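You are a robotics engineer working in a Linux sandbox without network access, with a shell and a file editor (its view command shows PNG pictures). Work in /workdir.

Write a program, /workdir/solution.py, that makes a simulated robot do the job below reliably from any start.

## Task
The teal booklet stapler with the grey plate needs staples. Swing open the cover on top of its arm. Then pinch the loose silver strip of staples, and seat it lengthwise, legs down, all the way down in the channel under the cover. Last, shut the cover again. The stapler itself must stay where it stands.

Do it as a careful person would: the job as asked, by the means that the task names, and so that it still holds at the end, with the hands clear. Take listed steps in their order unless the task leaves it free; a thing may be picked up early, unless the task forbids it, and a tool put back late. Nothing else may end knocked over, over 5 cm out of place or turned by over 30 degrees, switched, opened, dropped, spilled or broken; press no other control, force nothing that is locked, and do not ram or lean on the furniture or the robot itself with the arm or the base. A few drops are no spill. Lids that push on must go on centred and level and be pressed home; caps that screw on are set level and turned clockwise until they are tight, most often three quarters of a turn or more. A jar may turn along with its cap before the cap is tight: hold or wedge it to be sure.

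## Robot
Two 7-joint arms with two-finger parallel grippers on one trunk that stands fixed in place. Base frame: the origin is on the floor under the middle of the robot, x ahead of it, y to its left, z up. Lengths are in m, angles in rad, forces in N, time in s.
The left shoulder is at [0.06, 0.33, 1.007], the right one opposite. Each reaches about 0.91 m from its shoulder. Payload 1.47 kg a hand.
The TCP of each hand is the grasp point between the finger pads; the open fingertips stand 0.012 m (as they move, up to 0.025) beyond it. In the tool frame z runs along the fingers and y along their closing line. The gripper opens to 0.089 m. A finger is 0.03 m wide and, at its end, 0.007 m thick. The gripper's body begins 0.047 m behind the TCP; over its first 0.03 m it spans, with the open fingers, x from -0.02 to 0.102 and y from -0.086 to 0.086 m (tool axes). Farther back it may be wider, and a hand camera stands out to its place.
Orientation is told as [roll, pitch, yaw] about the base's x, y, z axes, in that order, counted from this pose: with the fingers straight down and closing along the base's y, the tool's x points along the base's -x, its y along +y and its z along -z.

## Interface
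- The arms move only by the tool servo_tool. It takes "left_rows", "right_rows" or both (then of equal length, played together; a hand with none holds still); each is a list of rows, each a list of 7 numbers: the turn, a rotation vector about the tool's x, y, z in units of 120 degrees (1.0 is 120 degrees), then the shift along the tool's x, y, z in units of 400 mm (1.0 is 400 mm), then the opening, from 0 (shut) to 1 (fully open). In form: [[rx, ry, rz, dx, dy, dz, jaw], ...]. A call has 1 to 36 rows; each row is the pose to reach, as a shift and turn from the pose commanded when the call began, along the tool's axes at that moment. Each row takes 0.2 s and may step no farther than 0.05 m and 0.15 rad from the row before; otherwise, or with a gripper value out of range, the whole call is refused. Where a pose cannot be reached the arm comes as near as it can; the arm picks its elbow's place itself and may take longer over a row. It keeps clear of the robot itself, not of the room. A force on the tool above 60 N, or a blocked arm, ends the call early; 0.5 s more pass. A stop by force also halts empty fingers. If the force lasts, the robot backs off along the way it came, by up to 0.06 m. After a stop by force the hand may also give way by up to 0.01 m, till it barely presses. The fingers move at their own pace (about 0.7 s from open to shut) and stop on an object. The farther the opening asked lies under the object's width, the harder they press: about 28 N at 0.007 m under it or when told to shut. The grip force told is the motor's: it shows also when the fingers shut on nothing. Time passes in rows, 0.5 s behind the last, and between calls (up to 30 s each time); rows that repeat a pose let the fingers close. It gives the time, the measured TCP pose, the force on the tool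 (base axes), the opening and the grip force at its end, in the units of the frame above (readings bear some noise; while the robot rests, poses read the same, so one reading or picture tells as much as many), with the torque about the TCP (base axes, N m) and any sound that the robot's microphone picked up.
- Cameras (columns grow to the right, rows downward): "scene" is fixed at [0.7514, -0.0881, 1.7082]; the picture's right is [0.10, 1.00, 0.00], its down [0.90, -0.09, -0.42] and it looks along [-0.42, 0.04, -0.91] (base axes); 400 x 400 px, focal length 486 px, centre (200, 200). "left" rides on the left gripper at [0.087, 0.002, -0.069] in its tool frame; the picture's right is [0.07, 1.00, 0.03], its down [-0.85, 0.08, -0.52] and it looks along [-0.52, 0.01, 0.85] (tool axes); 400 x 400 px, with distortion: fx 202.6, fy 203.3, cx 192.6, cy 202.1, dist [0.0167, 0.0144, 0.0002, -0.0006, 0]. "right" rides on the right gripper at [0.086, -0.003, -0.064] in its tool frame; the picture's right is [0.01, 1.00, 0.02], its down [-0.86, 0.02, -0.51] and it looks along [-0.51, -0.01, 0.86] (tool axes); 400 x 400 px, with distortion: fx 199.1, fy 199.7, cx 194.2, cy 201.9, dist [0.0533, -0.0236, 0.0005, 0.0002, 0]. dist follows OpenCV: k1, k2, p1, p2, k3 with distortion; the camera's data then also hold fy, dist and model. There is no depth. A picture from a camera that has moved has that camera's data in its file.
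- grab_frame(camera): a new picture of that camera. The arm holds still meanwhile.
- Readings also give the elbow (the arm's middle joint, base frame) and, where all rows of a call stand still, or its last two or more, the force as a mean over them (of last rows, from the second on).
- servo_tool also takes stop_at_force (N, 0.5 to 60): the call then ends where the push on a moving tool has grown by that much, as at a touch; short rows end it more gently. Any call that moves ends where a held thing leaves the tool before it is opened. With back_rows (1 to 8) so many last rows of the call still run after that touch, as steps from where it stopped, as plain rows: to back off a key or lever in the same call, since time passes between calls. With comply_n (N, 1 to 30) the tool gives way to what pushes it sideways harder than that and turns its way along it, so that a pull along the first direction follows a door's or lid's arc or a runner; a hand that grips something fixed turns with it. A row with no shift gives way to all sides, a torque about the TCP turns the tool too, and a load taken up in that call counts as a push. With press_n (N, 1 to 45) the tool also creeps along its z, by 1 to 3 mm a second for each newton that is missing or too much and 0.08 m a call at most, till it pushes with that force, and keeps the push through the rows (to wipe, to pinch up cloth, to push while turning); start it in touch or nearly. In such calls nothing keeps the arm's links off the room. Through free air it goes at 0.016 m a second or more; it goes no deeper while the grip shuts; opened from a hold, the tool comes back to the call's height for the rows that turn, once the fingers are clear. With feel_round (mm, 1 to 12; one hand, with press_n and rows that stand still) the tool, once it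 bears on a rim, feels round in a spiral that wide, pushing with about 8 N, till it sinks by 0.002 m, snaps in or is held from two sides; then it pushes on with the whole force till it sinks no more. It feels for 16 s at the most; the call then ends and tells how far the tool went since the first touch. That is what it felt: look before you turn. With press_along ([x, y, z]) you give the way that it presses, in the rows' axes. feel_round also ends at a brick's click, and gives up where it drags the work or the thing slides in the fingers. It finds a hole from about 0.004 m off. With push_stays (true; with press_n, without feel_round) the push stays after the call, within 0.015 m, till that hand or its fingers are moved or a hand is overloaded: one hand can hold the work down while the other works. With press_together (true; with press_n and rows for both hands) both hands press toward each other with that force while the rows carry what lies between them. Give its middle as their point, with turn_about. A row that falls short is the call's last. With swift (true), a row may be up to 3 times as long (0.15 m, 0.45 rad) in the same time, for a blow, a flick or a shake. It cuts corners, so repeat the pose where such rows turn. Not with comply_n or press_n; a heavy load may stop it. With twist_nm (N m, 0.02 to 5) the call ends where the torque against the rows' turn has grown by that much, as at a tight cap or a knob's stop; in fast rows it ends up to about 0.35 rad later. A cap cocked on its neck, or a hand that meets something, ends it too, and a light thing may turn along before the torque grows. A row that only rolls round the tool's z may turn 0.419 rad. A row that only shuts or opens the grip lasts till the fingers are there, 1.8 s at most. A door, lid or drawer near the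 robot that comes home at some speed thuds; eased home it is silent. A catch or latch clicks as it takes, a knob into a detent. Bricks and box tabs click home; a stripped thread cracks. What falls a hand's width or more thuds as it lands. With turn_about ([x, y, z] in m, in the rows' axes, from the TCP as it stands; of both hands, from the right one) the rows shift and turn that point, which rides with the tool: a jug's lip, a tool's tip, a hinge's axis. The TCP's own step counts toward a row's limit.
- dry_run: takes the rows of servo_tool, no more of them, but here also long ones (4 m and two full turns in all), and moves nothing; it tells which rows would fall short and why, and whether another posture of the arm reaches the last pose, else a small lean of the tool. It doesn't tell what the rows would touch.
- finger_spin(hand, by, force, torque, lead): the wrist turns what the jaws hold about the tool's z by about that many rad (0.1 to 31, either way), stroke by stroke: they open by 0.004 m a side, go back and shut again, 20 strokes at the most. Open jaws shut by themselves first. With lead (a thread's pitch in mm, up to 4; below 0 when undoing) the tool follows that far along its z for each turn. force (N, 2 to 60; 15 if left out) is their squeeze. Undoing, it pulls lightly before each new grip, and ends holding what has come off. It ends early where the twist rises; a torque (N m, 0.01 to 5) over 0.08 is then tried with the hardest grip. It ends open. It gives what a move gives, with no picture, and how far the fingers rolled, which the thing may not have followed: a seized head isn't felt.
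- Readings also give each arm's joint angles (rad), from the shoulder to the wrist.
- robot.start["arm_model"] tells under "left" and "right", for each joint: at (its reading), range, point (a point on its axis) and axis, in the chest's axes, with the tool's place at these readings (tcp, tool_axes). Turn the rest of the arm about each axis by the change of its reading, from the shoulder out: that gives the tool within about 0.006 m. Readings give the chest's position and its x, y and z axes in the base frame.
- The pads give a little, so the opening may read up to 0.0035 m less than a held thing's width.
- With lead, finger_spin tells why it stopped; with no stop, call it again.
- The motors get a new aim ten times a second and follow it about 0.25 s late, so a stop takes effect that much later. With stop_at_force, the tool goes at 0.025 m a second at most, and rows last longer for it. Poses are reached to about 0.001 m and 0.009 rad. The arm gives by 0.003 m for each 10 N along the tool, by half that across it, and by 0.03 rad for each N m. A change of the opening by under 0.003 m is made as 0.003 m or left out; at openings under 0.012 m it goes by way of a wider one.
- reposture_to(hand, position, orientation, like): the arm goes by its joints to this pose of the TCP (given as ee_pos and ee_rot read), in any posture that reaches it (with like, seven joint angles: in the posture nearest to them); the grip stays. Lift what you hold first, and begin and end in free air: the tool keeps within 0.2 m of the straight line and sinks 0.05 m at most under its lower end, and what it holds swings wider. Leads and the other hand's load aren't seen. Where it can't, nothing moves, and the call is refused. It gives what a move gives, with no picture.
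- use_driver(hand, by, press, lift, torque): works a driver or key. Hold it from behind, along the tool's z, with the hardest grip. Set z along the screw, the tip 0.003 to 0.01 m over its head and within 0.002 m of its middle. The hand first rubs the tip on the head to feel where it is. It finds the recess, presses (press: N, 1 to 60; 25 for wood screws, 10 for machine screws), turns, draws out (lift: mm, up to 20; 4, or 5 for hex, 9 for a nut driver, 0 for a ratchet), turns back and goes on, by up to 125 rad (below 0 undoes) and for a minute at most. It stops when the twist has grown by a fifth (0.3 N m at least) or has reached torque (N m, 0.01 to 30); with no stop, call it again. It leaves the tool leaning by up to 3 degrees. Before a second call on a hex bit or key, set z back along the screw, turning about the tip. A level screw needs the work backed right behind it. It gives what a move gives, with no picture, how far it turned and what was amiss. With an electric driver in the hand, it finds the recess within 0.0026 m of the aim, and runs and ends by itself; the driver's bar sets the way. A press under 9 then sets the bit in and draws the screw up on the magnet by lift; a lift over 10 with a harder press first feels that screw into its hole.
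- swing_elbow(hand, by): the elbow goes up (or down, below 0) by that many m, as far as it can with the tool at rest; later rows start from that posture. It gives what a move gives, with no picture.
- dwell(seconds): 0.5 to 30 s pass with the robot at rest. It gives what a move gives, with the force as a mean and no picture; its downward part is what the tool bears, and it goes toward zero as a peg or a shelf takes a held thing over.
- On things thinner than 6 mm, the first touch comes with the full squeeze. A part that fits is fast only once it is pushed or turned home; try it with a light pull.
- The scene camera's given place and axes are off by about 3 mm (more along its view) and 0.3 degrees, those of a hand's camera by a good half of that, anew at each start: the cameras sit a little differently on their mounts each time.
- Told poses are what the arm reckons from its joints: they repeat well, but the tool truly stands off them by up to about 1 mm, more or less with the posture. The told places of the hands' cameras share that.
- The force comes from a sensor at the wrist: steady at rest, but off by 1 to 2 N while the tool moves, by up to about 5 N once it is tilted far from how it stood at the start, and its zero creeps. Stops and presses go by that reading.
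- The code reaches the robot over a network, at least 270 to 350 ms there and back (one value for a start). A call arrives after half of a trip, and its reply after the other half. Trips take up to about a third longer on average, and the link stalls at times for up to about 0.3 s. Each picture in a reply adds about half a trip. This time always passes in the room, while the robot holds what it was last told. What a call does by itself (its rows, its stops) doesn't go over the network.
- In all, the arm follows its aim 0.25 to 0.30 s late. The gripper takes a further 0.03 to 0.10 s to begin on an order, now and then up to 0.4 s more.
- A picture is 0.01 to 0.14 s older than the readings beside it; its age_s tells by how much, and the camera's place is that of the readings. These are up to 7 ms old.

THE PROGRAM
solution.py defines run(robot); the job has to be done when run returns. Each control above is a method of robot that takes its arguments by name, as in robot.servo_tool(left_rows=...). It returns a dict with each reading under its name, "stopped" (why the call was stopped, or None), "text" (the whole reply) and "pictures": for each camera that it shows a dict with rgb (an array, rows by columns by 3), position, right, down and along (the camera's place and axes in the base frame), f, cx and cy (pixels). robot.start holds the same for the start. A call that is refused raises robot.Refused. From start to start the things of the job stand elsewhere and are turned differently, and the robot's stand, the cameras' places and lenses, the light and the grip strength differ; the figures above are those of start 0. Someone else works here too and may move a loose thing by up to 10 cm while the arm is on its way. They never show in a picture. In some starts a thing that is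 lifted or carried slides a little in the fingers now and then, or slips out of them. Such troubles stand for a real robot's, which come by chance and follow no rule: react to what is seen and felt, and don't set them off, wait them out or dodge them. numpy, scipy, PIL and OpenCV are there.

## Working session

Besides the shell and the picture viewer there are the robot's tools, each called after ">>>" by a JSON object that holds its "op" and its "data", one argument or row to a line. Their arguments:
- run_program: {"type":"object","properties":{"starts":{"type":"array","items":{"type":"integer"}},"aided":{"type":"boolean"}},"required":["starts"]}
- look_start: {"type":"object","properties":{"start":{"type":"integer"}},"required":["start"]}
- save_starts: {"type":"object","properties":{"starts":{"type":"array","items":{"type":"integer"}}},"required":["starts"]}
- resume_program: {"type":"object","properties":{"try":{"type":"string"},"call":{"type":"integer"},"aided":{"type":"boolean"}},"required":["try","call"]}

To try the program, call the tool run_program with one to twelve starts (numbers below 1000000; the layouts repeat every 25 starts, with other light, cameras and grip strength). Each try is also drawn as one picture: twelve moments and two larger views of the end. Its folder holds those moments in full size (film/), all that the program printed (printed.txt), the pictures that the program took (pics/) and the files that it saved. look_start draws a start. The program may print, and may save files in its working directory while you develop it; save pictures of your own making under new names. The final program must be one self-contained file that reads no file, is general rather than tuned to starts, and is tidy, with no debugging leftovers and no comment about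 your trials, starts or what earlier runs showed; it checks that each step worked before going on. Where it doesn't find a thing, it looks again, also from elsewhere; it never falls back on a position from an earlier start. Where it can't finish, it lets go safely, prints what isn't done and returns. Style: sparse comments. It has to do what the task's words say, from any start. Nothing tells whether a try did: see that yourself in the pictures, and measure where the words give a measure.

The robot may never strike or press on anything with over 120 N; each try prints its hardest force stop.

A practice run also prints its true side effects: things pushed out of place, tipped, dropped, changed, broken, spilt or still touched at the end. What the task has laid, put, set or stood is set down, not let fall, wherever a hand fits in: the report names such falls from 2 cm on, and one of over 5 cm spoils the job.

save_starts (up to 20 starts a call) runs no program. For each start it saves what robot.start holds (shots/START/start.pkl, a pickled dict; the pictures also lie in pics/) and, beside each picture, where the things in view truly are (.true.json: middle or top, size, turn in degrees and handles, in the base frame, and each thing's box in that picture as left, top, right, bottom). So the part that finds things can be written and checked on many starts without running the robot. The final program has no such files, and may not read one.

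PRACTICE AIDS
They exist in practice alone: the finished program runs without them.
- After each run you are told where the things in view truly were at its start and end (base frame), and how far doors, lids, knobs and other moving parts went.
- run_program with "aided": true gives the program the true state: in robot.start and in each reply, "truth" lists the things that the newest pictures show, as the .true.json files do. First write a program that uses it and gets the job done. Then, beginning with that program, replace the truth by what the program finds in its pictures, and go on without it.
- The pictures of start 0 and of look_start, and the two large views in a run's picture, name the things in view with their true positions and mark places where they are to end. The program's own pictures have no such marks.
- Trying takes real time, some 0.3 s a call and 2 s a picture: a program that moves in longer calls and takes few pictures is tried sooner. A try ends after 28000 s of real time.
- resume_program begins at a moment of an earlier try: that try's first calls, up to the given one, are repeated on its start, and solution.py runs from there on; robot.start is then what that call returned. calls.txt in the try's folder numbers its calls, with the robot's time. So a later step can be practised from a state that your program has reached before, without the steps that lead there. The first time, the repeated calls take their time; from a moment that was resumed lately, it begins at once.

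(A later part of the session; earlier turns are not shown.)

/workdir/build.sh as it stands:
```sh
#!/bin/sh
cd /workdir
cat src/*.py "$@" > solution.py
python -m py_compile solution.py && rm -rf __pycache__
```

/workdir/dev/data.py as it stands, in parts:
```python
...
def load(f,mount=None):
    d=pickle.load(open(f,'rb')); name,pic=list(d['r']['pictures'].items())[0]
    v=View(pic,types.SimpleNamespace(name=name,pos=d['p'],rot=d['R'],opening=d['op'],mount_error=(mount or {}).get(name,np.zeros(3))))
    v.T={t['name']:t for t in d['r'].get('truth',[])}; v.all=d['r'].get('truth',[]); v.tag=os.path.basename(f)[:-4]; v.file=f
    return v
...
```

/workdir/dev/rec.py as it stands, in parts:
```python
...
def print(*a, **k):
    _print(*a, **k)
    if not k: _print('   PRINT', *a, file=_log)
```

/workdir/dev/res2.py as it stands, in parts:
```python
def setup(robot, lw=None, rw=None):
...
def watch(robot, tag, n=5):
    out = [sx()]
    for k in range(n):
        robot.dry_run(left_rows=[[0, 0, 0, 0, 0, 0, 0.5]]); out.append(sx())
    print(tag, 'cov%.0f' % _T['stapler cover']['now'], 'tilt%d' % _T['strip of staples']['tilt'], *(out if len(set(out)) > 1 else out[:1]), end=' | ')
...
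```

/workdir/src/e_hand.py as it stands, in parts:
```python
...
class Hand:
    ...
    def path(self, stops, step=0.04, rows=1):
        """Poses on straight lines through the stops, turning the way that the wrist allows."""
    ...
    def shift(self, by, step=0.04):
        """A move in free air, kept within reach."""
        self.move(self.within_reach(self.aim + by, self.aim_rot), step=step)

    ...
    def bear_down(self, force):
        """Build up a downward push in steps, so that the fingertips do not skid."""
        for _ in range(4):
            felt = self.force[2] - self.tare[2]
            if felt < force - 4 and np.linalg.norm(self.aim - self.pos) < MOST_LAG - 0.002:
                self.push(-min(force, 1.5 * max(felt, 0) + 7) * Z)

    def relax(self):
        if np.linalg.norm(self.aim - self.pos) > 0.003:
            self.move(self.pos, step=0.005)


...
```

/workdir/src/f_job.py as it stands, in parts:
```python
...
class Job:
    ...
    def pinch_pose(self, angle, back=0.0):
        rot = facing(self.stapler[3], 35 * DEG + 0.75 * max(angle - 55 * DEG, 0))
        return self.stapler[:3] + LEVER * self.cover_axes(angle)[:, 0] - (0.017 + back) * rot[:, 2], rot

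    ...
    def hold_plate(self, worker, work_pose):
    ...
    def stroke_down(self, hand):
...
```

```bash
cd /workdir/dev && for i in 12 13 14 15 16 17 18 19; do echo "--- x$i"; cat x$i.py; done; echo; cat res2.py; cat res.py
```

```text
--- x12
def run(robot):
    robot, job = setup(robot, 0, 0); H = job.right
    ex, ey, n = part_axes(job.stapler)['arm'].T
    a0 = H.aim; print('gap', np.round(1000 * (H.pos - a0), 1), H.force, _T['stapler arm']['now'])
    servo({H: [(H.aim + 0.06 * n, H.aim_rot)]}, swift=True); print(H.force, 'arm', _T['stapler arm']['now'], 'cov', _T['stapler cover']['now'], s3(), [l for l in H.text.split('\n') if 'sound' in l])
    watch(robot, '', 2)
--- x13
def run(robot):
    job = Job(robot); H = job.left
    for p, h, l in (((0.55, 0.1, 0.85), -90, 45), ((0.55, 0.1, 0.85), 170, 45), ((0.95, -0.3, 0.85), 0, 10)):
        r = robot.dry_run(left_rows=H.rows(H.path([(np.array(p), facing(h * DEG, l * DEG))])))
        print({k: v for k, v in r.items() if k not in ('pictures',)})
--- x14
def corner(rot, width): return rot @ [-0.015, 0, tip_length(width)]
def run(robot):
    robot, job = setup(robot); H = job.left
    def strip():
        t = _T['strip of staples']; print(t); return np.array([*t['centre'][:2], t['foot_top_z'][0]])
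    foot = strip(); heading = wrap(_T['strip of staples']['yaw'] * DEG + np.pi / 2 + 0.4, np.pi) - 0.4
    for k in range(3):
        rot = facing(heading, 65 * DEG); H.width = 0.066
        job.travel(H, foot + 0.03 * Z - corner(rot, 0.052), rot); H.look()
        H.settle(foot + 0.009 * Z - corner(rot, 0.052), rot)
        H.touch(-0.02 * Z, step=0.001); H.move(H.aim + 0.002 * Z); H.grip(0.047)
        H.move(H.aim + 0.03 * Z, step=0.01)
        rot = facing(heading, -10 * DEG); H.move(foot + 0.025 * Z - corner(rot, 0.052), rot)
        H.touch(-0.03 * Z); H.grip(0.07); H.move(H.aim + 0.03 * Z); H.look(); foot = strip()
        rot = facing(heading, 40 * DEG); H.move(foot + 0.03 * Z - corner(rot, 0.052), rot); H.look()
    rot = facing(heading, 65 * DEG); H.move(foot + 0.03 * Z - corner(rot, 0.052), rot); H.look()
    away(job)
--- x15
def run(robot):
    global LEVER
    robot, job = setup(robot); W = job.right
    job.park(job.left); LEVER = 0.146
    pos, rot = job.pinch_pose(job.stapler[4], back=0.05); W.width = 0.046
    W.follow(W.path([(job.above_cover(W), rot), (pos, rot)]))
    W.move(*job.pinch_pose(job.stapler[4]), step=0.012); W.tare = W.force; W.look()
    W.grip(0.02); g = robot.last['right_gripper_force']; out = []
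    W.move(*job.pinch_pose(0), step=0.006)
    for f in range(8, 56, 4):
        W.push(-f * Z); c = np.array(_T['stapler cover']['handles'][0])
        out.append('%.0f(%.1f)' % (W.force[2], 1000 * (W.pos - c)[2]))
        if len(out) == 1: z0 = (W.pos - c)[2]
        if z0 - (W.pos - c)[2] > 0.008: break
    print('grip', g, *out); W.relax(); W.move(*job.pinch_pose(0), step=0.006); W.grip(0.05); away(job)
--- x16
def run(robot):
    robot, job = setup(robot, 0.0, 0.0)
    H = job.right
    start = job.stapler[4] + 6 * DEG
    angs = np.r_[np.arange(start, start - 10 * DEG, -0.3 * DEG), np.arange(start - 10 * DEG, start - 20 * DEG, -1 * DEG), np.arange(start - 20 * DEG, 3 * DEG, -2 * DEG)]
    for k in range(0, len(angs), 6):
        H.follow(H.path(map(job.stroke_pose, angs[k:k+6])))
        print(round(angs[k:k+6][-1] / DEG), 'cov%.1f' % _T['stapler cover']['now'], s3(), np.round(H.force, 1), np.round(_true_pose()[:4] * 1000, 1))
--- x17
def q(H): return ','.join('%.0f' % a for a in np.degrees(H.joints))
def swing(robot, H, by=0.3):
    t = robot.t; p = H.pos; a = q(H)
    try:
        r = robot.swing_elbow(hand=H.name, by=by); H.read(r)
        print(a, '->', q(H), 'dt%.1f' % (robot.t - t), np.round(1000 * (H.pos - p), 1), np.round(1000 * (H.pos - H.aim), 1), r['stopped'], [l[:150] for l in r['text'].split('\n') if not l.startswith(('time', 'left', 'right', 'chest'))])
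    except robot.Refused as e: print(a, 'refused', e)
def run(robot):
    robot, job = setup(robot); H = job.left
    swing(robot, H); swing(robot, H)
    for goal in [(np.array([0.5, 0.11, 1.1]), facing(-41 * DEG, 45 * DEG)), (np.array([0.5, 0.11, 0.88]), facing(-41 * DEG, 45 * DEG)), (np.array([0.565, -0.17, 0.95]), facing(-108 * DEG, 45 * DEG)), (np.array([0.565, -0.1, 1.1]), facing(-108 * DEG, 45 * DEG)), (np.array([0.36, 0.42, 1.17]), facing(0, 15 * DEG))]:
        P = H.path([goal], step=0.03)
        for k in range(0, len(P), 10):
            H.follow(P[k:k + 10]); swing(robot, H)
    t = robot.t; H.unwind(np.array([0.5, 0.11, 1.17]), facing(60 * DEG, 45 * DEG)); print('unwind', q(H), robot.t - t); swing(robot, H)
    away(job)
--- x18
def q(H): return ','.join('%.0f' % a for a in np.degrees(H.joints))
def rep(robot, H, pos, rot, like):
    t = robot.t; a = q(H)
    try:
        r = robot.reposture_to(hand=H.name, position=list(pos), orientation=Rotation.from_matrix(rot @ facing(np.pi).T).as_euler("xyz").tolist(), like=np.radians(like).tolist()); H.read(r); H.aim, H.aim_rot = H.pos, H.rot
        print(a, '->', q(H), 'dt%.1f' % (robot.t - t), r['stopped'])
    except robot.Refused as e: print(a, 'refused', e)
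def run(robot):
    global _log
    _log = open('log.txt', 'w')
    robot = Rec(robot); job = Job(robot); H = job.left
    rep(robot, H, [0.36, 0.42, 1.17], facing(0, 15 * DEG), [-48, -42, 15, 121, 19, 88, -35])
    if abs(H.joints[4]) > 1.5:
        H.move(np.array([0.5, 0.46, 1.3]), facing(0, 80 * DEG)); print(q(H))
        rep(robot, H, [0.36, 0.42, 1.17], facing(0, 15 * DEG), [-48, -42, 15, 121, 19, 88, -35])
--- x19
def arm(): return _T['stapler arm']['now']
def run(robot):
    robot, job = setup(robot); H = job.low; H.width = 0.047; H.look(); W = H.mate
    ex, ey, n = part_axes(job.stapler)['arm'].T
    H.move(H.aim + 0.002 * n); H.move(H.aim - 0.032 * ex, step=0.005)
    W.width = 0.0
    W.follow(W.path([job.channel_pose(W, 35 * DEG, h, 0.134, width=0.0) for h in (0.25, 0.02)], step=0.03))
    W.settle(*job.channel_pose(W, 35 * DEG, 0.015, 0.134, width=0.0)); W.tare = W.force
    W.touch(-0.02 * n)
    for f in (8, 16, 24, 30, 35, 36, 36): W.push(-f * Z, step=0.001)
    print('dip', arm(), W.force)
    R = turn(ey, arm() * DEG); c = job.stapler[:3]
    H.move(c + R @ (H.aim - c) + 0.002 * n, R @ H.aim_rot, step=0.002); H.tare = H.force; H.move(H.aim - 0.0045 * n, step=0.001); print(s3(), H.force); H.grip(0.062); print(s3())
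    H.move(H.aim + 0.03 * n, step=0.005); H.move(H.aim - 0.05 * H.rot[:, 2]); H.look(); print(s3(), arm(), W.force)
    x0 = sx(); d = unit(W.pos - W.aim)
    for k in range(70):
        W.move(W.aim + 0.0008 * d, step=0.0002)
        print('%.1f/%s/%.0f' % (arm(), sx(), W.force[2]), end=' ')
        if sx() < x0 - 5 or W.force[2] < 1: break
    print(s3())



def setup(robot, lw=None, rw=None):
    global _log
    _log = open('log.txt', 'w')
    robot = Rec(robot); job = Job(robot)
    for h, w in zip(job.hands, (lw, rw)):
        h.width = w if w is not None else 0.008 if 0.012 < h.opening < 0.014 else 0.0 if h.opening < 0.002 else h.opening
    job.low, job.high = sorted(job.hands, key=lambda h: h.pos[2])
    job.low.look(); robot.grab_frame(camera='scene'); job.stapler = _true_pose(); job.stapler[2] -= 0.001
    job.table = type('T', (), dict(z=job.stapler[2] + FOOT, distance=staticmethod(lambda p: np.ones(len(p)))))
    return robot, job
def sx():
    if 'strip of staples' not in _T: return 29
    t = _T['strip of staples']; tp = _true_pose()
    return 'IN' if t['centre'][2] < 0 else int(round(((t['centre'] - tp[:3]) @ part_axes(tp)['arm'])[0] * 1000))
def watch(robot, tag, n=5):
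    out = [sx()]
    for k in range(n):
        robot.dry_run(left_rows=[[0, 0, 0, 0, 0, 0, 0.5]]); out.append(sx())
    print(tag, 'cov%.0f' % _T['stapler cover']['now'], 'tilt%d' % _T['strip of staples']['tilt'], *(out if len(set(out)) > 1 else out[:1]), end=' | ')
def away(job):
    for h in sorted(job.hands, key=lambda h: -h.pos[2]):
        h.relax(); h.move(h.aim + [0, 0, 0.08]); h.move(np.array([0.3, 0.6 * h.side, 1.25]), facing(h.side * 90 * DEG, 10 * DEG))
def s3():
    t = _T['strip of staples']; tp = _true_pose(); q = np.round((t['centre'] - tp[:3]) @ part_axes(tp)['arm'] * 1000)
    return '%d/%d/%d,%d' % (*q, round(wrap(t['yaw'] * DEG - tp[3], np.pi) / DEG))
def play(H, steps, **opt):
    rows = H.rows([s[:2] for s in steps])
    for r, s in zip(rows, steps): r[6] = s[2] / FULLY_OPEN
    reply = H.robot.servo_tool(**{H.name + '_rows': rows}, **opt); H.read(reply); H.aim, H.aim_rot, H.width = steps[-1]
    if reply['stopped']: print('STOP', reply['stopped']); H.aim, H.aim_rot = H.pos, H.rot

RB = np.diag([1.0, -1.0, -1.0]); D = np.radians
def ori(psi, tau): return rot(UP, psi) @ rot(Y, -tau) @ RB
def run(robot):
    L, H = Hand(robot, 'left'), Hand(robot, 'right'); L.jaw = 0.008 / 0.0889
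    L.log = lambda r, tag='': print(tag, np.round(Q.T @ (L.p + 0.0255 * L.R[:, 2] - piv) * 1000, 1), np.round(Q.T @ L.f, 1), L.opening, end=' ') if tag else None
    H.log = lambda r, tag='': print(tag, H.f, end=' ') if tag else None
    T = truth(L.snap('c'))
    c = T['stapler cover']; piv = np.array(c['pivot']); yaw = D((T.get('stapler magazine') or T['booklet stapler'])['yaw'] - 90); a0 = D(c['now'])
    S = rot(UP, yaw); inc = D(11); Q = S @ rot(Y, -inc); R = ori(yaw, inc)
    def pos(r):
        U = truth(r); t = U.get('strip of staples'); o = np.array(U['stapler cover']['pivot']) if 'stapler cover' in U else np.array(U['stapler arm']['pivot']) - S @ [0.013, 0, -0.013] if 'stapler arm' in U else piv
        return t and '%.0f/%.0f/%.0f' % tuple(Q.T @ (t['centre'] - o) * 1000)
    dry = lambda: pos(robot.dry_run(left_rows=[[0, 0, 0, 0, 0, 0, 0.5]]))
    def watch(r, n=4): print(pos(r), *[dry() for k in range(n)])
    tip = lambda x, z: piv + Q @ [x, 0, z] - 0.0255 * R[:, 2]
    def at(a, back=0.0):
        R = ori(yaw, D(35) + max(0, a - D(55)) * 0.75)
        return piv + S @ rot(Y, -a - inc) @ [0.135, 0, 0] - (back + 0.017) * R[:, 2], R
    def swing(a, b, dn=0.06, **kw):
        n = max(2, int(abs(b - a) / dn) + 1)
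        return H.play([(*at(x), H.jaw) for x in np.linspace(a, b, n + 1)[1:]] + [(*at(b), H.jaw)] * 2, tag='sw%.1f' % np.degrees(b), **kw)
```

```bash
cd /workdir && cat > dev/ex31.py <<'E'
import glob, re, os
for d in sorted(glob.glob('/workdir/runs/09[0-8]_*')+glob.glob('/workdir/runs/10*')):
    f=d+'/log.txt'
    if not os.path.exists(f): continue
    out=[]; on=False; last=None
    for l in open(f):
        if 'lay_in' in l and 'touch' in l: on=True; out=[]; last=None
        if on and l[0]!=' ':
            m=re.search(r'strip@\[\s*(-?\d+)',l)
            w=l.split()[2].split('/')[-1]
            if re.search(r'strip.*-\d{5}',l): x='IN'
            elif m: x=m.group(1)
            else: continue
            if x!=last: out.append('%s:%s:%s'%(l.split()[0],w[:6],x))
            last=x
    if out: print(d.split('/')[-1],' '.join(out))
E
python dev/ex31.py
```

```text
092_start12 84:touch:97 85:grip:91 86:lay_in:90 87:lay_in:34 88:lay_in:30 102:push:29 104:push:28 107:push:26 110:press_:29
092_start13 72:touch:98 73:grip:92 75:lay_in:89 76:lay_in:29
092_start15 73:touch:98 74:grip:92 75:lay_in:93 76:lay_in:89 77:lay_in:29
092_start18 73:touch:99 74:grip:98 84:stroke:IN
092_start21 75:touch:98 84:stroke:IN
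092_start22 81:touch:98 92:stroke:IN
092_start4 82:touch:99 93:stroke:IN
092_start6 76:touch:99
092_start8 74:touch:97 84:stroke:IN
092_start9 275:touch:98 284:stroke:IN
095_start17 109:touch:98 110:grip:92 112:lay_in:89 113:lay_in:34 123:stroke:30 131:touch:29
095_start6 106:touch:98 122:stroke:IN
095_start8 100:touch:98 118:stroke:IN
096_start1 110:touch:98 127:stroke:IN
096_start10 205:touch:100 206:grip:93 207:lay_in:92 208:lay_in:90 209:lay_in:34 223:stroke:29 231:touch:30
096_start14 126:touch:97 127:grip:96 140:stroke:IN
096_start16 98:touch:97 118:stroke:IN
096_start19 125:touch:100 126:grip:93 128:lay_in:90 129:lay_in:34 144:stroke:28 150:touch:29
096_start20 126:touch:98 127:grip:97 145:stroke:IN
096_start23 132:touch:99 145:stroke:IN
096_start24 99:touch:97 120:stroke:IN
096_start47 188:touch:98 205:stroke:IN
101_start14 259:touch:97 272:stroke:IN
101_start16 615:touch:98 632:stroke:IN
101_start2 242:touch:98 257:stroke:IN
101_start21 145:touch:98 166:touch:99 168:push:98 171:push:97 173:push:96 174:shut_c:97
101_start24 371:touch:97 386:stroke:IN
101_start307 222:touch:99 236:stroke:IN
101_start311 188:touch:98 208:stroke:IN
101_start312 213:touch:97 227:stroke:IN
105_start16 179:touch:97 194:stroke:IN
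105_start17 424:touch:97 425:grip:91 427:lay_in:88 428:lay_in:34 438:stroke:29
105_start3 193:touch:98 194:grip:92 206:stroke:29
105_start307 253:touch:98 266:stroke:IN
105_start8 290:touch:98 308:stroke:IN
105_start9 231:touch:99 232:grip:98 244:stroke:IN
```

```bash
cd /workdir/dev && for i in 1 2 3 4 5 6 7 8 9 10 11; do echo "--- x$i"; cat x$i.py | cut -c1-260; done
```

```text
--- x1
def run(robot):
    robot, job = setup(robot); L_, R_ = job.hands
    pos, rot = job.hold_pose(L_)
    L_.follow(L_.path([(job.above_hold(L_), rot), (pos + 0.012 * Z, rot)])); L_.tare = L_.force
    L_.touch(-0.025 * Z, force=3, step=0.002)
    for f in (8, 18, 32): L_.push(-f * Z)
    watch(robot, 'held', 2)
    a = job.stapler[4]; pos, rot = job.pinch_pose(a, 0.05); R_.width = 0.046
    R_.follow(R_.path([(job.above_cover(R_), rot), (pos, rot)])); R_.move(*job.pinch_pose(a), step=0.012)
    for w in (0.040, 0.036, 0.033, 0.030, 0.046):
        R_.grip(w); watch(robot, 'w%.3f %.4f %s' % (w, R_.opening, robot.last['right_gripper_force']), 4)
    R_.grip(0.026); watch(robot, 'hard', 1); R_.grip(0.046); watch(robot, 'open', 6)
--- x2
def run(robot):
    robot, job = setup(robot, 0.008); L_, R_ = job.hands
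    n = part_axes(job.stapler)['arm'][:, 2]; L_.tare = L_.force; p0 = L_.aim
    for f in (10, 20, 27, 31):
        L_.push(-f * n)
    watch(robot, 'dip', 1)
    p1 = L_.aim; L_.width = 0.0175; L_.move(p1 - 0.002 * n, step=0.0007); watch(robot, 'rel %.4f' % L_.opening, 6)
    for s in np.linspace(0.1, 1.1, 11):
        L_.move(p1 + s * (p0 - p1), step=0.0004); watch(robot, 'f%.0f %.4f' % (L_.force[2], L_.opening), 3)
    L_.move(p0 + 0.02 * n, step=0.003); watch(robot, 'off', 3)
    away(job)
--- x3
def run(robot):
    robot, job = setup(robot, 0.0); H, R_ = job.hands
    A = part_axes(job.stapler)['arm']; ex, ey, n = A.T; lean = 2 * DEG
    def fetch(press=0.002, dy=0.0):
        H.move(*edge_pose(job, max(sx(), 29) / 1000 + 0.02, 0.002, lean), step=0.02); H.tare = H.force
        H.touch(-0.02 * n, force=2, step=0.001)
        H.move(H.aim - press * n); f = A.T @ (H.force - H.tare)
        H.move(H.aim + (0.105 - sx() / 1000) * ex + dy * ey, step=0.006)
        print('\n', np.round(f, 1), np.round(A.T @ (H.force - H.tare), 1), s3(), end=' ')
    for step, dy in ((0.0001, 0), (0.0003, 0), (0.002, 0), (0.02, 0), (0.0001, 0.002), (0.0003, -0.002)):
        fetch(dy=dy)
        H.move(H.aim + 0.0035 * n, step=step); watch(robot, 'up%g' % step, 4)
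        H.move(H.aim + 0.012 * n, step=0.003); watch(robot, s3(), 3)
    away(job)
--- x4
def run(robot):
    robot, job = setup(robot, 0.0); H, R_ = job.hands
    A = part_axes(job.stapler)['arm']; ex, ey, n = A.T; lean = -5 * DEG if sx() < 50 else 3 * DEG
    H.move(*edge_pose(job, sx() / 1000 + 0.012, 0.002, lean), step=0.02); H.follow([(H.aim, H.aim_rot)] * 4); H.tare = H.force
    H.touch(-0.02 * n, force=2, step=0.001)
    for f in (5, 9, 9): H.push(-f * n)
    H.look()
    for d in [2] * 6 + [-2] * 10:
        p = H.path([(H.aim + d / 1000 * ex, H.aim_rot)], step=0.0007); H.follow(p + 3 * p[-1:])
        q = (H.pos + H.rot @ [0.015, 0, TIP] - job.stapler[:3]) @ A * 1000; f = A.T @ (H.force - H.tare)
        print('%.1f/%.1f f %.1f %.1f %.1f s%s' % (q[0], q[2], *f, sx()), end=' | ')
    away(job)
--- x5
def run(robot):
    robot, job = setup(robot, 0.0); H, R_ = job.hands
    def rub(tag, point, rot, F=7):
        n, ex = -rot[:, 2], rot[:, 0]
        H.move(H.aim + 0.08 * Z); H.move(point + (0.08 + TIP) * n, rot); H.move(point + (0.008 + TIP) * n); H.look(); H.follow([(H.aim, H.aim_rot)] * 4); H.tare = H.force
        H.touch(-0.02 * n, force=2, step=0.001)
        for f in (4, F, F): H.push(-f * n)
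        out = []; p0 = H.pos; s0 = np.array(_T['strip of staples']['centre']); c0 = np.array(_T['stapler cover']['pivot'])
        for d in [3] * 4 + [-3] * 6:
            p = H.path([(H.aim + d / 1000 * ex, H.aim_rot)], step=0.001); H.follow(p + 3 * p[-1:]); f = H.force - H.tare
            out.append('%.2f(%.0f,%.0f,%.0f)' % (f @ ex / (f @ n), (H.pos - p0) @ ex * 1000, (_T['strip of staples']['centre'] - s0) @ ex * 1000, (_T['stapler cover']['pivot'] - c0) @ ex * 1000))
        H.push(-F * n); N = []
        for k in range(8):
            H.move(H.aim + 0.0002 * (-1) ** k * n); N.append(H.force)
        print(tag, *out, 'noise', np.round(np.std(N, 0), 2)); H.relax()
    t = _T['strip of staples']; c = np.array(t['centre'])
    rub('strip', c + 0.003 * Z, facing(wrap(t['yaw'] * DEG, np.pi)))
    rub('plate', job.on_stapler('base', (0.19, 0.04, PLATE_TOP)), facing(job.stapler[3], 0))
    away(job)
--- x6
def run(robot):
    robot, job = setup(robot, 0.0); H, W = job.hands
    for target in (36, 41, 46, 51, 56, 61):
        A = part_axes(job.stapler)['arm']; ex, ey, n = A.T; lean = 0 * DEG
        H.move(*job.channel_pose(0.11, 0.05)); H.look()
        H.move(*edge_pose(job, sx() / 1000 + 0.015, 0.002, lean), step=0.02); H.tare = H.force
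        H.touch(-0.02 * n, force=2, step=0.001)
        for f in (5, 9): H.push(-f * n)
        for k in range(5):
            if abs(target - sx()) > 0.5: H.move(H.aim + (target - sx()) / 1000 * ex, step=0.005)
        H.push(-2 * n); H.move(*job.channel_pose(0.08, 0.02)); H.move(*job.channel_pose(0.11, 0.05))
        H.move(job.above_hold(H), job.hold_pose(H)[1]); H.look(); job.park(H)
        start = job.stapler[4] + 6 * DEG; pos, rot = job.stroke_pose(start + 6 * DEG); W.width = 0
        W.follow(W.path([(job.above_cover(W), rot), (pos + 0.05 * Z, rot), job.stroke_pose(start)]))
        W.follow(W.path(map(job.stroke_pose, np.arange(2 * DEG, start, 3 * DEG)[::-1]))); W.move(W.aim + 0.02 * Z)
        watch(robot, 'x%d' % target, 10)
        if sx() == 'IN': break
        job.stapler = _true_pose(); W.move(W.aim + 0.1 * Z); job.open_cover(0)
    away(job)
--- x7
def run(robot):
    robot, job = setup(robot, 0.0); H, W = job.hands
    H.move(job.above_hold(H), job.hold_pose(H)[1]); H.look(); job.park(H)
    start = job.stapler[4] + 6 * DEG; pos, rot = job.stroke_pose(start + 6 * DEG); W.width = 0
    W.follow(W.path([(job.above_cover(W), rot), (pos + 0.05 * Z, rot), job.stroke_pose(start)]))
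    W.follow(W.path(map(job.stroke_pose, np.arange(0.5 * DEG, start, 3 * DEG)[::-1]))); watch(robot, 'down %s' % W.force, 6)
    for k in range(1, 10):
        W.follow([(W.aim + 0.02 * Z, W.aim_rot)] * k + [(W.aim, W.aim_rot)]); watch(robot, 'k%d' % k, 4)
        if sx() == 'IN': break
    away(job)
--- x8
def stroke(job, angle, lean, r):
    rot, axes = facing(job.stapler[3], lean), job.cover_axes(angle)
    return job.stapler[:3] + axes @ (r, 0, 0.0065 + 0.015 * abs(rot[:, 0] @ axes[:, 2])) - TIP * rot[:, 2], rot
def run(robot):
    robot, job = setup(robot, 0.008); H, W = job.hands
    A = part_axes(job.stapler)['arm']; ex, ey, n = A.T
    H.move(*job.channel_pose(0.115, 0.005)); H.touch(-0.01 * n, step=0.001); H.look(); print(s3())
    S = lambda a: stroke(job, a * DEG, 55 * DEG, 0.12); W.width = 0
    pos, rot = S(110)
    W.follow(W.path([(job.on_stapler('base', (-0.12, -0.06, 0.2)), rot), S(110)]))
    W.follow(W.path(map(S, np.arange(107, 77, -3)))); watch(robot, 'pre %s %s' % (W.force, H.force), 1)
    H.width = 0.019; p, R = H.aim, H.aim_rot
    left = [(p + n * z + ey * y, R) for y, z in ((0.06, 0.05), (0.17, 0.13), (0.2, 0.16), (0.2, 0.16))]
    right = [S(76), S(38), S(0), S(15)]
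    servo({H: left, W: right}, swift=True); print(robot.t); watch(robot, 'go', 6)
    away(job)
--- x9
def run(robot):
    robot, job = setup(robot); H = job.low
    ex, ey, n = part_axes(job.stapler)['arm'].T
    z0 = H.pos @ n; a0 = H.aim; R = H.aim_rot
    H.width = 0.0175
    H.follow([(a0, R)] + [(a0 - d * n, R) for d in (0.012, 0.022, 0.026)])
    watch(robot, 'open %.4f %s f%.0f' % (H.opening, s3(), H.force @ n), 3)
    while (a0 - H.aim) @ n > -0.003:
        H.move(H.aim + 0.003 * n); watch(robot, 'a%.1f' % _T['stapler arm']['now'], 3)
        if sx() < 35: break
    away(job)
--- x10
def run(robot):
    robot, job = setup(robot); H = job.low
    ex, ey, n = part_axes(job.stapler)['arm'].T
    H.move(H.aim + 0.002 * n); H.move(H.aim + 0.012 * ex); H.move(H.aim - 0.0015 * n); print(s3()); H.tare = H.force
    a0 = H.aim; R = H.aim_rot
    P = lambda x, z, w: (a0 + x * ex / 1000 + z * n / 1000, R, w / 1000)
    play(H, [P(-1, 0, 18), P(-25, 1, 0), P(-42, -8, 0)])
    watch(robot, 'pinned %.4f %s f%.0f' % (H.opening, s3(), H.force @ n), 3)
    if sx() > 35:
        H.push(-3 * n)
        H.move(H.aim + 0.02 * ex, step=0.003); watch(robot, 'dragged %s f%s' % (s3(), H.force), 2)
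        H.move(H.aim + 0.02 * ex + 0.006 * n, step=0.002); watch(robot, 'lifted %s f%s' % (s3(), H.force), 6)
    print(s3()); away(job); print(s3())
--- x11
LEAN = 45 * DEG
def corner(rot, width): return rot @ [-0.015, 0, tip_length(width)]
def run(robot):
    robot, job = setup(robot); H = job.left
    t = _T['strip of staples']; foot = np.array(t['centre']) - 0.003 * Z
    if foot[1] < -0.1: H = job.right; job.park(job.left)
    heading = wrap(t['yaw'] * DEG + np.pi / 2 + 0.4 * H.side, np.pi) - 0.4 * H.side
    rot = facing(heading, LEAN); H.width = 0.062
    job.travel(H, foot + 0.02 * Z - corner(rot, 0.052), rot); H.look()
    H.settle(foot + 0.009 * Z - corner(rot, 0.052), rot); H.look()
    H.touch(-0.02 * Z, step=0.001); print('table', round(1000 * (H.pos + corner(rot, 0.062) - foot)[2], 1))
    H.move(H.aim + 0.0025 * Z); H.grip(0.047); print('corner', np.round(1000 * (H.pos + corner(rot, 0.052) - foot), 1), H.opening, H.force); H.look()
    H.move(H.aim + 0.03 * Z, step=0.01); H.look()
    A = part_axes(job.stapler)['arm']; ex, ey, n = A.T
    rot = A @ facing(-H.side * np.pi / 2, LEAN)
    P = lambda x, z: (job.on_stapler('arm', (x, 0, FLOOR + z)) - corner(rot, 0.052), rot)
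    job.travel(H, *P(0.09, 0.05)); H.look()
    H.settle(*P(0.09, 0.016)); H.look(); print(s3())
    H.touch(-0.025 * n, step=0.001); print('down', s3(), H.force); H.look()
    H.grip(0.061); watch(robot, 'open ' + s3(), 3); H.look()
    H.move(H.aim + 0.001 * n); H.move(H.aim + 0.007 * ex, step=0.0005); watch(robot, 'pushed ' + s3(), 3)
    H.move(H.aim - 0.004 * ex, step=0.001); watch(robot, 'back ' + s3(), 3); H.look()
```

```bash
cd /workdir && sed -n '/lay_in/,$p' runs/095_start8/log.txt | cut -c1-200 | head -30; python - <<'E'
import json,glob
f=sorted(glob.glob('/workdir/shots/0/**/*.true.json',recursive=True))
print(f)
for t in json.load(open([x for x in f if 'scene' in x][0])):
    if 'stap' in t['name']: print(t)
E
```

```text
91 t151.8 seat_strip/carry/lay_in/travel dry_run cov95 strip[603  76 823] yaw66 tilt0
92 t155.1 seat_strip/carry/lay_in/travel l10 p[590.6 -53.3 903.2] f[0.3 0.5 0.1] op0.0519 q-13,34,49,111,-38,14,-10 cov95 strip[595 -52 877] yaw25 tilt9
93 t157.0 seat_strip/carry/lay_in/travel swing_elbow q11,25,26,113,11,10,-47 cov95 strip[595 -53 877] yaw25 tilt9
94 t157.0 seat_strip/carry/lay_in/travel dry_run cov95 strip[595 -53 877] yaw25 tilt9
95 t159.0 seat_strip/carry/lay_in/travel l3 p[587.4 -86.1 903.4] f[0.3 0.3 0. ] op0.0519 q9,29,31,109,9,13,-55 cov95 strip@[98  2 10] yaw15 tilt11
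   arrived left slew -7 room 50 off [ 0.5 -0.4  0.8]
96 t159.0 seat_strip/carry/lay_in grab_frame cov95 strip@[98  2 10] yaw15 tilt11
   fit [ 501.2 -112.4  847.7   14.4   96.1] d [-0.3 -0.5 -0.5 -0.1  0. ] ag 0.81 err [ 0.2 -0.4 -0.3 -0.3  1.5]
97 t160.8 seat_strip/carry/lay_in/settle l1 p[588.6 -86.4 894.5] f[0.1 0.3 0.2] op0.0519 q9,30,31,109,9,12,-56 cov95 strip@[99  2  2] yaw15 tilt11
98 t161.9 seat_strip/carry/lay_in/settle l1 p[588.7 -86.3 894.6] f[0.  0.5 0. ] op0.0519 q9,30,31,109,9,12,-56 cov95 strip@[99  2  2] yaw15 tilt11
99 t163.1 seat_strip/carry/lay_in/settle l1 p[587.5 -85.2 894.4] f[ 0.1  0.2 -0.1] op0.0519 q9,30,31,109,9,12,-56 cov95 strip@[98  3  2] yaw15 tilt11
100 t167.8 seat_strip/carry/lay_in/touch l23 p[590.6 -84.6 878.4] f[0.2 0.3 0.7] op0.0519 q9,32,30,109,8,10,-56 cov95 strip@[ 98   3 -14] yaw15 tilt11 ## stopped in row 19 (left hand): the force on th
   over_floor 1.8
101 t169.1 seat_strip/carry/lay_in/grip l1 p[590.6 -84.6 878.4] f[0.2 0.4 0.1] op0.0639 q9,32,30,109,8,10,-56 cov95 strip@[ 98   3 -14] yaw15 tilt11
102 t170.2 seat_strip/carry/lay_in l1 p[590.9 -84.6 879.7] f[0.1 0.5 0.2] op0.0639 q9,32,30,109,8,10,-56 cov95 strip@[ 98   3 -14] yaw15 tilt11
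103 t172.0 seat_strip/carry/lay_in l4 p[588.2 -85.4 878.3] f[ 0.2  0.4 -0.1] op0.0639 q9,32,30,109,8,10,-56 cov95 strip@[ 98   3 -14] yaw15 tilt11
104 t174.3 seat_strip/carry/lay_in l7 p[582.1 -86.8 908.5] f[0.3 0.3 0. ] op0.0639 q8,28,31,109,9,13,-55 cov95 strip@[ 98   3 -14] yaw15 tilt11
105 t174.3 shut_cover/park/travel dry_run cov95 strip@[ 98   3 -14] yaw15 tilt11
106 t177.6 shut_cover/park/travel l10 p[ 571.2  -60.  1169.5] f[ 0.3 -0.1  0.2] op0.0639 q6,10,31,87,9,52,-43 cov95 strip@[ 98   3 -14] yaw15 tilt11
107 t177.6 shut_cover/park/travel dry_run cov95 strip@[ 98   3 -14] yaw15 tilt11
108 t181.0 shut_cover/park/travel l10 p[ 453.4  206.9 1169.8] f[0.1 0.4 0.3] op0.0639 q-6,-31,15,120,14,67,-27 cov95 strip@[ 98   3 -14] yaw15 tilt11
109 t181.0 shut_cover/park/travel dry_run cov95 strip@[ 98   3 -14] yaw15 tilt11
110 t184.2 shut_cover/park/travel l9 p[ 360.7  420.1 1170.1] f[ 0.2  0.2 -0.1] op0.0639 q-20,-40,-0,122,5,84,-21 cov95 strip@[ 98   3 -14] yaw15 tilt11
   arrived left slew -5 room 142 off [0.7 0.1 0.1]
111 t184.2 shut_cover/stroke_down/travel dry_run cov95 strip@[ 98   3 -14] yaw15 tilt11
112 t187.9 shut_cover/stroke_down/travel r10 p[ 431.  -161.1 1169.3] f[ 0.3 -0.1  0.2] op0.0000 q-36,-56,37,128,43,67,-23 cov95 strip@[ 98   3 -14] yaw15 tilt11
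113 t189.7 shut_cover/stroke_down/travel swing_elbow q5,-40,16,131,8,53,3 cov95 strip@[ 98   3 -14] yaw15 tilt11
114 t189.7 shut_cover/stroke_down/travel dry_run cov95 strip@[ 98   3 -14] yaw15 tilt11
115 t191.3 shut_cover/stroke_down/travel r2 p[ 430.9 -161.7 1117.7] f[ 0.1 -0.3  1.1] op0.0000 q6,-42,17,140,10,45,3 cov95 strip@[ 98   3 -14] yaw15 tilt11
   arrived right slew 7 room 168 off [-0.3 -0.3 -0. ]
['/workdir/shots/0/pics/000_left.true.json', '/workdir/shots/0/pics/000_right.true.json', '/workdir/shots/0/pics/000_scene.true.json']Traceback (most recent call last):
  File "<stdin>", line 5, in <module>
TypeError: string indices must be integers, not 'str'
```

```bash
cd /workdir && cat > dev/x24.py <<'E'
def run(robot):
    robot, job = setup(robot, 0.0, 0.0); H, W = job.hands
    job.hold_plate(W, job.pinch_pose(0)); H.bear_down(12)
    job.stroke_down(W); watch(robot, 'plate held %s' % H.force, 10)
    H.relax(); H.shift(0.03 * Z); watch(robot, 'free', 6)
E
./build.sh dev/rec.py dev/res2.py dev/x24.py
```

```text
(no output)
```

>>> {"op": "resume_program", "data": {
  "try": "095_start8",
  "call": 104,
  "aided": true
}}

```text
start 8: the program ran to its end; ended at 222 s after 40 calls; force stops 0; side effects: none; picture: runs/106_start8/film.png
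truly, at the start (base frame, m): stapler cover middle [0.572, -0.095, 0.878], turned to 11.0 degrees (shut 0.0, open 100.0); strip of staples middle [0.603, 0.076, 0.803], turned 66.0 degrees; stapler magazine top [0.586, -0.091, 0.847], turned 105.0 degrees; book middle [0.528, -0.359, 0.909], turned 126.0 degrees; stapler arm middle [0.586, -0.091, 0.847], turned to -0.0 degrees (shut 0.0, open 11.0); pot of basil middle [0.538, 0.32, 0.925], turned -57.0 degrees
truly, at the end (base frame, m): stapler cover middle [0.574, -0.093, 0.867], turned to 2.6 degrees (shut 0.0, open 100.0); strip of staples middle [80.628, 16.667, -99.997], turned 15.0 degrees; stapler magazine top [0.585, -0.09, 0.847], turned 104.0 degrees; booklet stapler middle [0.615, -0.082, 0.831], turned 104.0 degrees; stapler arm middle [0.585, -0.09, 0.847], turned to -0.0 degrees (shut 0.0, open 11.0); pencil middle [0.843, -0.004, 0.803], turned -16.0 degrees; pencil middle [0.88, 0.043, 0.803], turned -1.0 degrees; treat pouch middle [0.764, 0.18, 0.805]; pencil middle [0.866, 0.085, 0.803], turned 1.0 degrees; book middle [0.528, -0.359, 0.909], turned 126.0 degrees; treat pouch middle [0.909, 0.176, 0.805]; tag punch middle [0.821, -0.303, 0.825], turned -124.0 degrees; small parcel middle [0.764, 0.301, 0.837], turned -5.0 degrees; tag punch lever middle [0.853, -0.324, 0.86], turned to -0.0 degrees (shut 0.0, open 22.0); pot of basil middle [0.538, 0.32, 0.925], turned -57.0 degrees; embosser lever middle [0.729, -0.438, 0.895], turned to -0.0 degrees (shut 0.0, open 20.0)
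truly, parts that move: stapler cover turns from 0 (shut) to 100 (open) degrees: 11 at the start, 2.6 to 94.7 on the way, 2.6 at the end; stapler arm turns from 0 (shut) to 11 (open) degrees: -0 at the start, -0 to -0 on the way, -0 at the end; embosser lever turns from 0 (shut) to 20 (open) degrees: -0 at the start, -0 to -0 on the way, -0 at the end; tag punch lever turns from 0 (shut) to 22 (open) degrees: -0 at the start, -0 to -0 on the way, -0 at the end; bag sealer time dial turns from -90 (shut) to 90 (open) degrees: -90 at the start, -90 to -90 on the way, -90 at the end
plate held [ 0.5 -0.6 10.3] cov3 tilt11 98 | free cov3 tilt11 98 IN IN IN IN IN IN |
```

```bash
cd /workdir && ./build.sh dev/rec.py dev/res2.py dev/x19.py
```

```text
(no output)
```

>>> {"op": "resume_program", "data": {
  "try": "092_start13",
  "call": 72,
  "aided": true
}}

```text
start 13: the program crashed; ended at 157 s after 9 calls; force stops 0; side effects: stapler is still touched; stapler arm is still touched; staples a1 is still touched; picture: runs/107_start13/film.png
truly, at the start (base frame, m): stapler cover middle [0.528, 0.032, 0.884], turned to 15.4 degrees (shut 0.0, open 100.0); strip of staples middle [0.606, 0.326, 0.803], turned -89.0 degrees; stapler magazine top [0.545, 0.033, 0.847], turned 92.0 degrees; stapler arm middle [0.545, 0.033, 0.847], turned to -0.0 degrees (shut 0.0, open 11.0); bottle of craft paint middle [0.483, 0.249, 0.848], turned 151.0 degrees; booklet stapler middle [0.576, 0.034, 0.831], turned 92.0 degrees; book middle [0.477, 0.514, 0.901], turned 100.0 degrees
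truly, at the end (base frame, m): stapler cover middle [0.431, 0.03, 0.922], turned to 96.9 degrees (shut 0.0, open 100.0); strip of staples middle [0.525, 0.036, 0.849], turned -178.0 degrees; stapler magazine top [0.543, 0.034, 0.847], turned 92.0 degrees; stapler arm middle [0.543, 0.034, 0.847], turned to -0.0 degrees (shut 0.0, open 11.0); booklet stapler middle [0.574, 0.035, 0.831], turned 92.0 degrees; bottle of craft paint middle [0.483, 0.249, 0.848], turned 151.0 degrees; tag punch middle [0.807, -0.096, 0.825], turned -55.0 degrees; tag punch lever middle [0.838, -0.075, 0.86], turned to -0.0 degrees (shut 0.0, open 22.0); mug middle [0.838, 0.098, 0.847], turned 157.0 degrees; pencil middle [0.832, 0.19, 0.803], turned 5.0 degrees; pencil middle [0.83, 0.214, 0.803], turned 5.0 degrees; pencil middle [0.81, 0.263, 0.803], turned 3.0 degrees; treat pouch middle [0.719, 0.339, 0.805]; seal embosser middle [0.798, -0.293, 0.825], turned -71.0 degrees; treat pouch middle [0.863, 0.352, 0.805]; small parcel middle [0.661, 0.458, 0.835], turned 11.0 degrees
truly, parts that move: stapler cover turns from 0 (shut) to 100 (open) degrees: 15.4 at the start, 14.9 to 96.9 on the way, 96.9 at the end; stapler arm turns from 0 (shut) to 11 (open) degrees: -0 at the start, -0 to -0 on the way, -0 at the end; embosser lever turns from 0 (shut) to 20 (open) degrees: -0 at the start, -0 to -0 on the way, -0 at the end; postal scale tare button slides from 0 (shut) to 2 (open) mm: -0 at the start, -0 to -0 on the way, -0 at the end; tag punch lever turns from 0 (shut) to 22 (open) degrees: -0 at the start, -0 to -0 on the way, -0 at the end
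Traceback (most recent call last):
  File "solution.py", line 1553, in run
    for f in (8, 16, 24, 30, 35, 36, 36): W.push(-f * Z, step=0.001)
                                          ~~~~~~^^^^^^^^^^^^^^^^^^^^
TypeError: Hand.push() got an unexpected keyword argument 'step'
```

>>> {"op": "resume_program", "data": {
  "try": "092_start15",
  "call": 73,
  "aided": true
}}

```text
start 15: the program crashed; ended at 158 s after 9 calls; force stops 0; side effects: stapler is still touched; staples a1 is still touched; stapler arm is still touched; picture: runs/108_start15/film.png
truly, at the start (base frame, m): stapler cover middle [0.526, -0.033, 0.867], turned to -0.0 degrees (shut 0.0, open 100.0); strip of staples middle [0.488, 0.298, 0.806], turned 23.0 degrees; stapler magazine top [0.535, -0.033, 0.85], turned 89.0 degrees; can of dog food middle [0.54, 0.196, 0.857], turned 58.0 degrees
truly, at the end (base frame, m): stapler cover middle [0.422, -0.031, 0.924], turned to 98.0 degrees (shut 0.0, open 100.0); strip of staples middle [0.518, -0.031, 0.852], turned 0.0 degrees; stapler magazine top [0.536, -0.032, 0.85], turned 89.0 degrees; stapler arm middle [0.536, -0.032, 0.849], turned to -0.0 degrees (shut 0.0, open 11.0); booklet stapler middle [0.567, -0.032, 0.834], turned 89.0 degrees; can of dog food middle [0.54, 0.196, 0.857], turned 58.0 degrees; tag punch middle [0.784, -0.132, 0.828], turned -52.0 degrees; pencil middle [0.76, 0.134, 0.806], turned -3.0 degrees; pencil middle [0.833, 0.096, 0.806], turned 4.0 degrees; pencil middle [0.843, 0.178, 0.806], turned -8.0 degrees; treat pouch middle [0.756, 0.287, 0.807]; seal embosser middle [0.744, -0.37, 0.828], turned -102.0 degrees; embosser lever middle [0.77, -0.376, 0.898], turned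 to -0.0 degrees (shut 0.0, open 20.0)
truly, parts that move: stapler cover turns from 0 (shut) to 100 (open) degrees: -0 at the start, -0 to 98 on the way, 98 at the end; stapler arm turns from 0 (shut) to 11 (open) degrees: -0 at the start, -0 to -0 on the way, -0 at the end; embosser lever turns from 0 (shut) to 20 (open) degrees: -0 at the start, -0 to -0 on the way, -0 at the end; tag punch lever turns from 0 (shut) to 22 (open) degrees: -0 at the start, -0 to -0 on the way, -0 at the end; postal scale tare button slides from 0 (shut) to 2 (open) mm: -0 at the start, -0 to -0 on the way, -0 at the end
Traceback (most recent call last):
  File "solution.py", line 1553, in run
    for f in (8, 16, 24, 30, 35, 36, 36): W.push(-f * Z, step=0.001)
                                          ~~~~~~^^^^^^^^^^^^^^^^^^^^
TypeError: Hand.push() got an unexpected keyword argument 'step'
```

```bash
cd /workdir && sed -i 's/W.push(-f \* Z, step=0.001)/W.push(-f * Z)/' dev/x19.py && ./build.sh dev/rec.py dev/res2.py dev/x19.py
```

```text
(no output)
```

>>> {"op": "resume_program", "data": {
  "try": "092_start13",
  "call": 72,
  "aided": true
}}

```text
start 13: the program ran to its end; ended at 246 s after 56 calls; force stops 0; side effects: stapler arm is still touched; picture: runs/109_start13/film.png
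truly, at the start (base frame, m): stapler cover middle [0.528, 0.032, 0.884], turned to 15.4 degrees (shut 0.0, open 100.0); strip of staples middle [0.606, 0.326, 0.803], turned -89.0 degrees; stapler magazine top [0.545, 0.033, 0.847], turned 92.0 degrees; stapler arm middle [0.545, 0.033, 0.847], turned to -0.0 degrees (shut 0.0, open 11.0); bottle of craft paint middle [0.483, 0.249, 0.848], turned 151.0 degrees; booklet stapler middle [0.576, 0.034, 0.831], turned 92.0 degrees; book middle [0.477, 0.514, 0.901], turned 100.0 degrees
truly, at the end (base frame, m): stapler cover middle [0.431, 0.037, 0.923], turned to 97.4 degrees (shut 0.0, open 100.0); strip of staples middle [0.486, 0.04, 0.839], turned -179.0 degrees; stapler magazine top [0.542, 0.04, 0.845], turned 91.0 degrees; stapler arm middle [0.541, 0.04, 0.845], turned to 1.4 degrees (shut 0.0, open 11.0); booklet stapler middle [0.572, 0.04, 0.831], turned 91.0 degrees; bottle of craft paint middle [0.483, 0.249, 0.848], turned 151.0 degrees; mug middle [0.838, 0.098, 0.847], turned 157.0 degrees; tag punch middle [0.807, -0.096, 0.825], turned -55.0 degrees; tag punch lever middle [0.838, -0.075, 0.86], turned to -0.0 degrees (shut 0.0, open 22.0); pencil middle [0.832, 0.19, 0.803], turned 5.0 degrees; pencil middle [0.83, 0.214, 0.803], turned 5.0 degrees; pencil middle [0.81, 0.263, 0.803], turned 3.0 degrees; treat pouch middle [0.719, 0.339, 0.805]; seal embosser middle [0.798, -0.293, 0.825], turned -71.0 degrees; treat pouch middle [0.863, 0.352, 0.805]; small parcel middle [0.661, 0.458, 0.835], turned 11.0 degrees
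truly, parts that move: stapler cover turns from 0 (shut) to 100 (open) degrees: 15.4 at the start, 15.4 to 97.4 on the way, 97.4 at the end; stapler arm turns from 0 (shut) to 11 (open) degrees: -0 at the start, -0 to 9.4 on the way, 1.4 at the end; tag punch lever turns from 0 (shut) to 22 (open) degrees: -0 at the start, -0 to -0 on the way, -0 at the end
dip 9.3 [ 2.3  3.  31.6]
62/2/-22,0 [-1.  -0.7  5.4]
61/2/-25,0
62/1/-19,0 5.0 [-6.4  5.2 43.8]
4.9/62/43 4.9/62/42 4.7/62/42 4.7/62/42 4.6/62/41 4.4/62/39 4.3/62/39 4.1/63/38 4.1/63/38 3.9/64/37 3.9/64/37 3.7/64/36 3.6/64/36 3.5/64/35 3.5/64/34 3.3/64/34 3.2/64/33 3.0/64/32 3.0/64/32 2.9/64/31 2.7/64/30 2.7/64/30 2.5/64/29 2.5/64/29 2.3/64/28 2.3/64/28 2.1/64/26 2.1/64/27 2.0/64/26 1.8/64/24 1.7/64/24 1.6/64/23 1.6/64/24 1.4/29/22 29/1/-15,0
```

>>> {"op": "resume_program", "data": {
  "try": "092_start15",
  "call": 73,
  "aided": true
}}

```text
start 15: the program ran to its end; ended at 267 s after 70 calls; force stops 0; side effects: stapler arm is still touched; picture: runs/110_start15/film.png
truly, at the start (base frame, m): stapler cover middle [0.526, -0.033, 0.867], turned to -0.0 degrees (shut 0.0, open 100.0); strip of staples middle [0.488, 0.298, 0.806], turned 23.0 degrees; stapler magazine top [0.535, -0.033, 0.85], turned 89.0 degrees; can of dog food middle [0.54, 0.196, 0.857], turned 58.0 degrees
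truly, at the end (base frame, m): stapler cover middle [0.428, -0.026, 0.924], turned to 98.7 degrees (shut 0.0, open 100.0); strip of staples middle [0.486, -0.028, 0.842], turned -1.0 degrees; stapler magazine top [0.541, -0.028, 0.85], turned 89.0 degrees; stapler arm middle [0.541, -0.028, 0.849], turned to 0.3 degrees (shut 0.0, open 11.0); booklet stapler middle [0.572, -0.029, 0.834], turned 89.0 degrees; can of dog food middle [0.54, 0.196, 0.857], turned 58.0 degrees; tag punch middle [0.784, -0.132, 0.828], turned -52.0 degrees; pencil middle [0.76, 0.134, 0.806], turned -3.0 degrees; pencil middle [0.833, 0.096, 0.806], turned 4.0 degrees; pencil middle [0.843, 0.178, 0.806], turned -8.0 degrees; treat pouch middle [0.756, 0.287, 0.807]; seal embosser middle [0.744, -0.37, 0.828], turned -102.0 degrees
truly, parts that move: stapler cover turns from 0 (shut) to 100 (open) degrees: -0 at the start, -0 to 98.7 on the way, 98.7 at the end; stapler arm turns from 0 (shut) to 11 (open) degrees: -0 at the start, -0 to 9.4 on the way, 0.3 at the end; embosser lever turns from 0 (shut) to 20 (open) degrees: -0 at the start, -0 to -0 on the way, -0 at the end
dip 9.0 [ 2.1  1.  32.2]
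62/-1/-19,1 [-2.5  0.5 12. ]
62/-1/-24,0
62/0/-24,0 9.3 [ 0.2  0.7 32.2]
9.3/62/31 9.2/62/31 8.9/62/30 8.8/62/30 8.9/62/30 8.6/62/29 8.5/62/29 8.1/62/29 8.1/62/28 7.8/62/28 7.8/62/28 7.6/62/27 7.5/62/27 7.4/62/27 7.0/63/26 6.7/63/26 6.8/63/25 6.5/63/25 6.4/63/25 6.1/63/24 6.0/63/24 6.0/63/24 5.7/63/23 5.5/63/22 5.3/63/22 5.0/63/22 5.0/63/21 4.5/63/21 4.4/63/20 4.1/63/20 4.2/64/20 4.0/64/19 3.9/64/19 3.5/64/18 3.3/64/18 3.0/64/18 2.8/64/17 2.6/64/16 2.4/64/16 2.3/64/16 1.9/64/15 1.7/64/14 1.6/64/14 1.2/64/14 0.9/64/13 0.8/64/13 0.7/64/12 0.5/64/12 0.3/29/12 29/-1/-14,0
```

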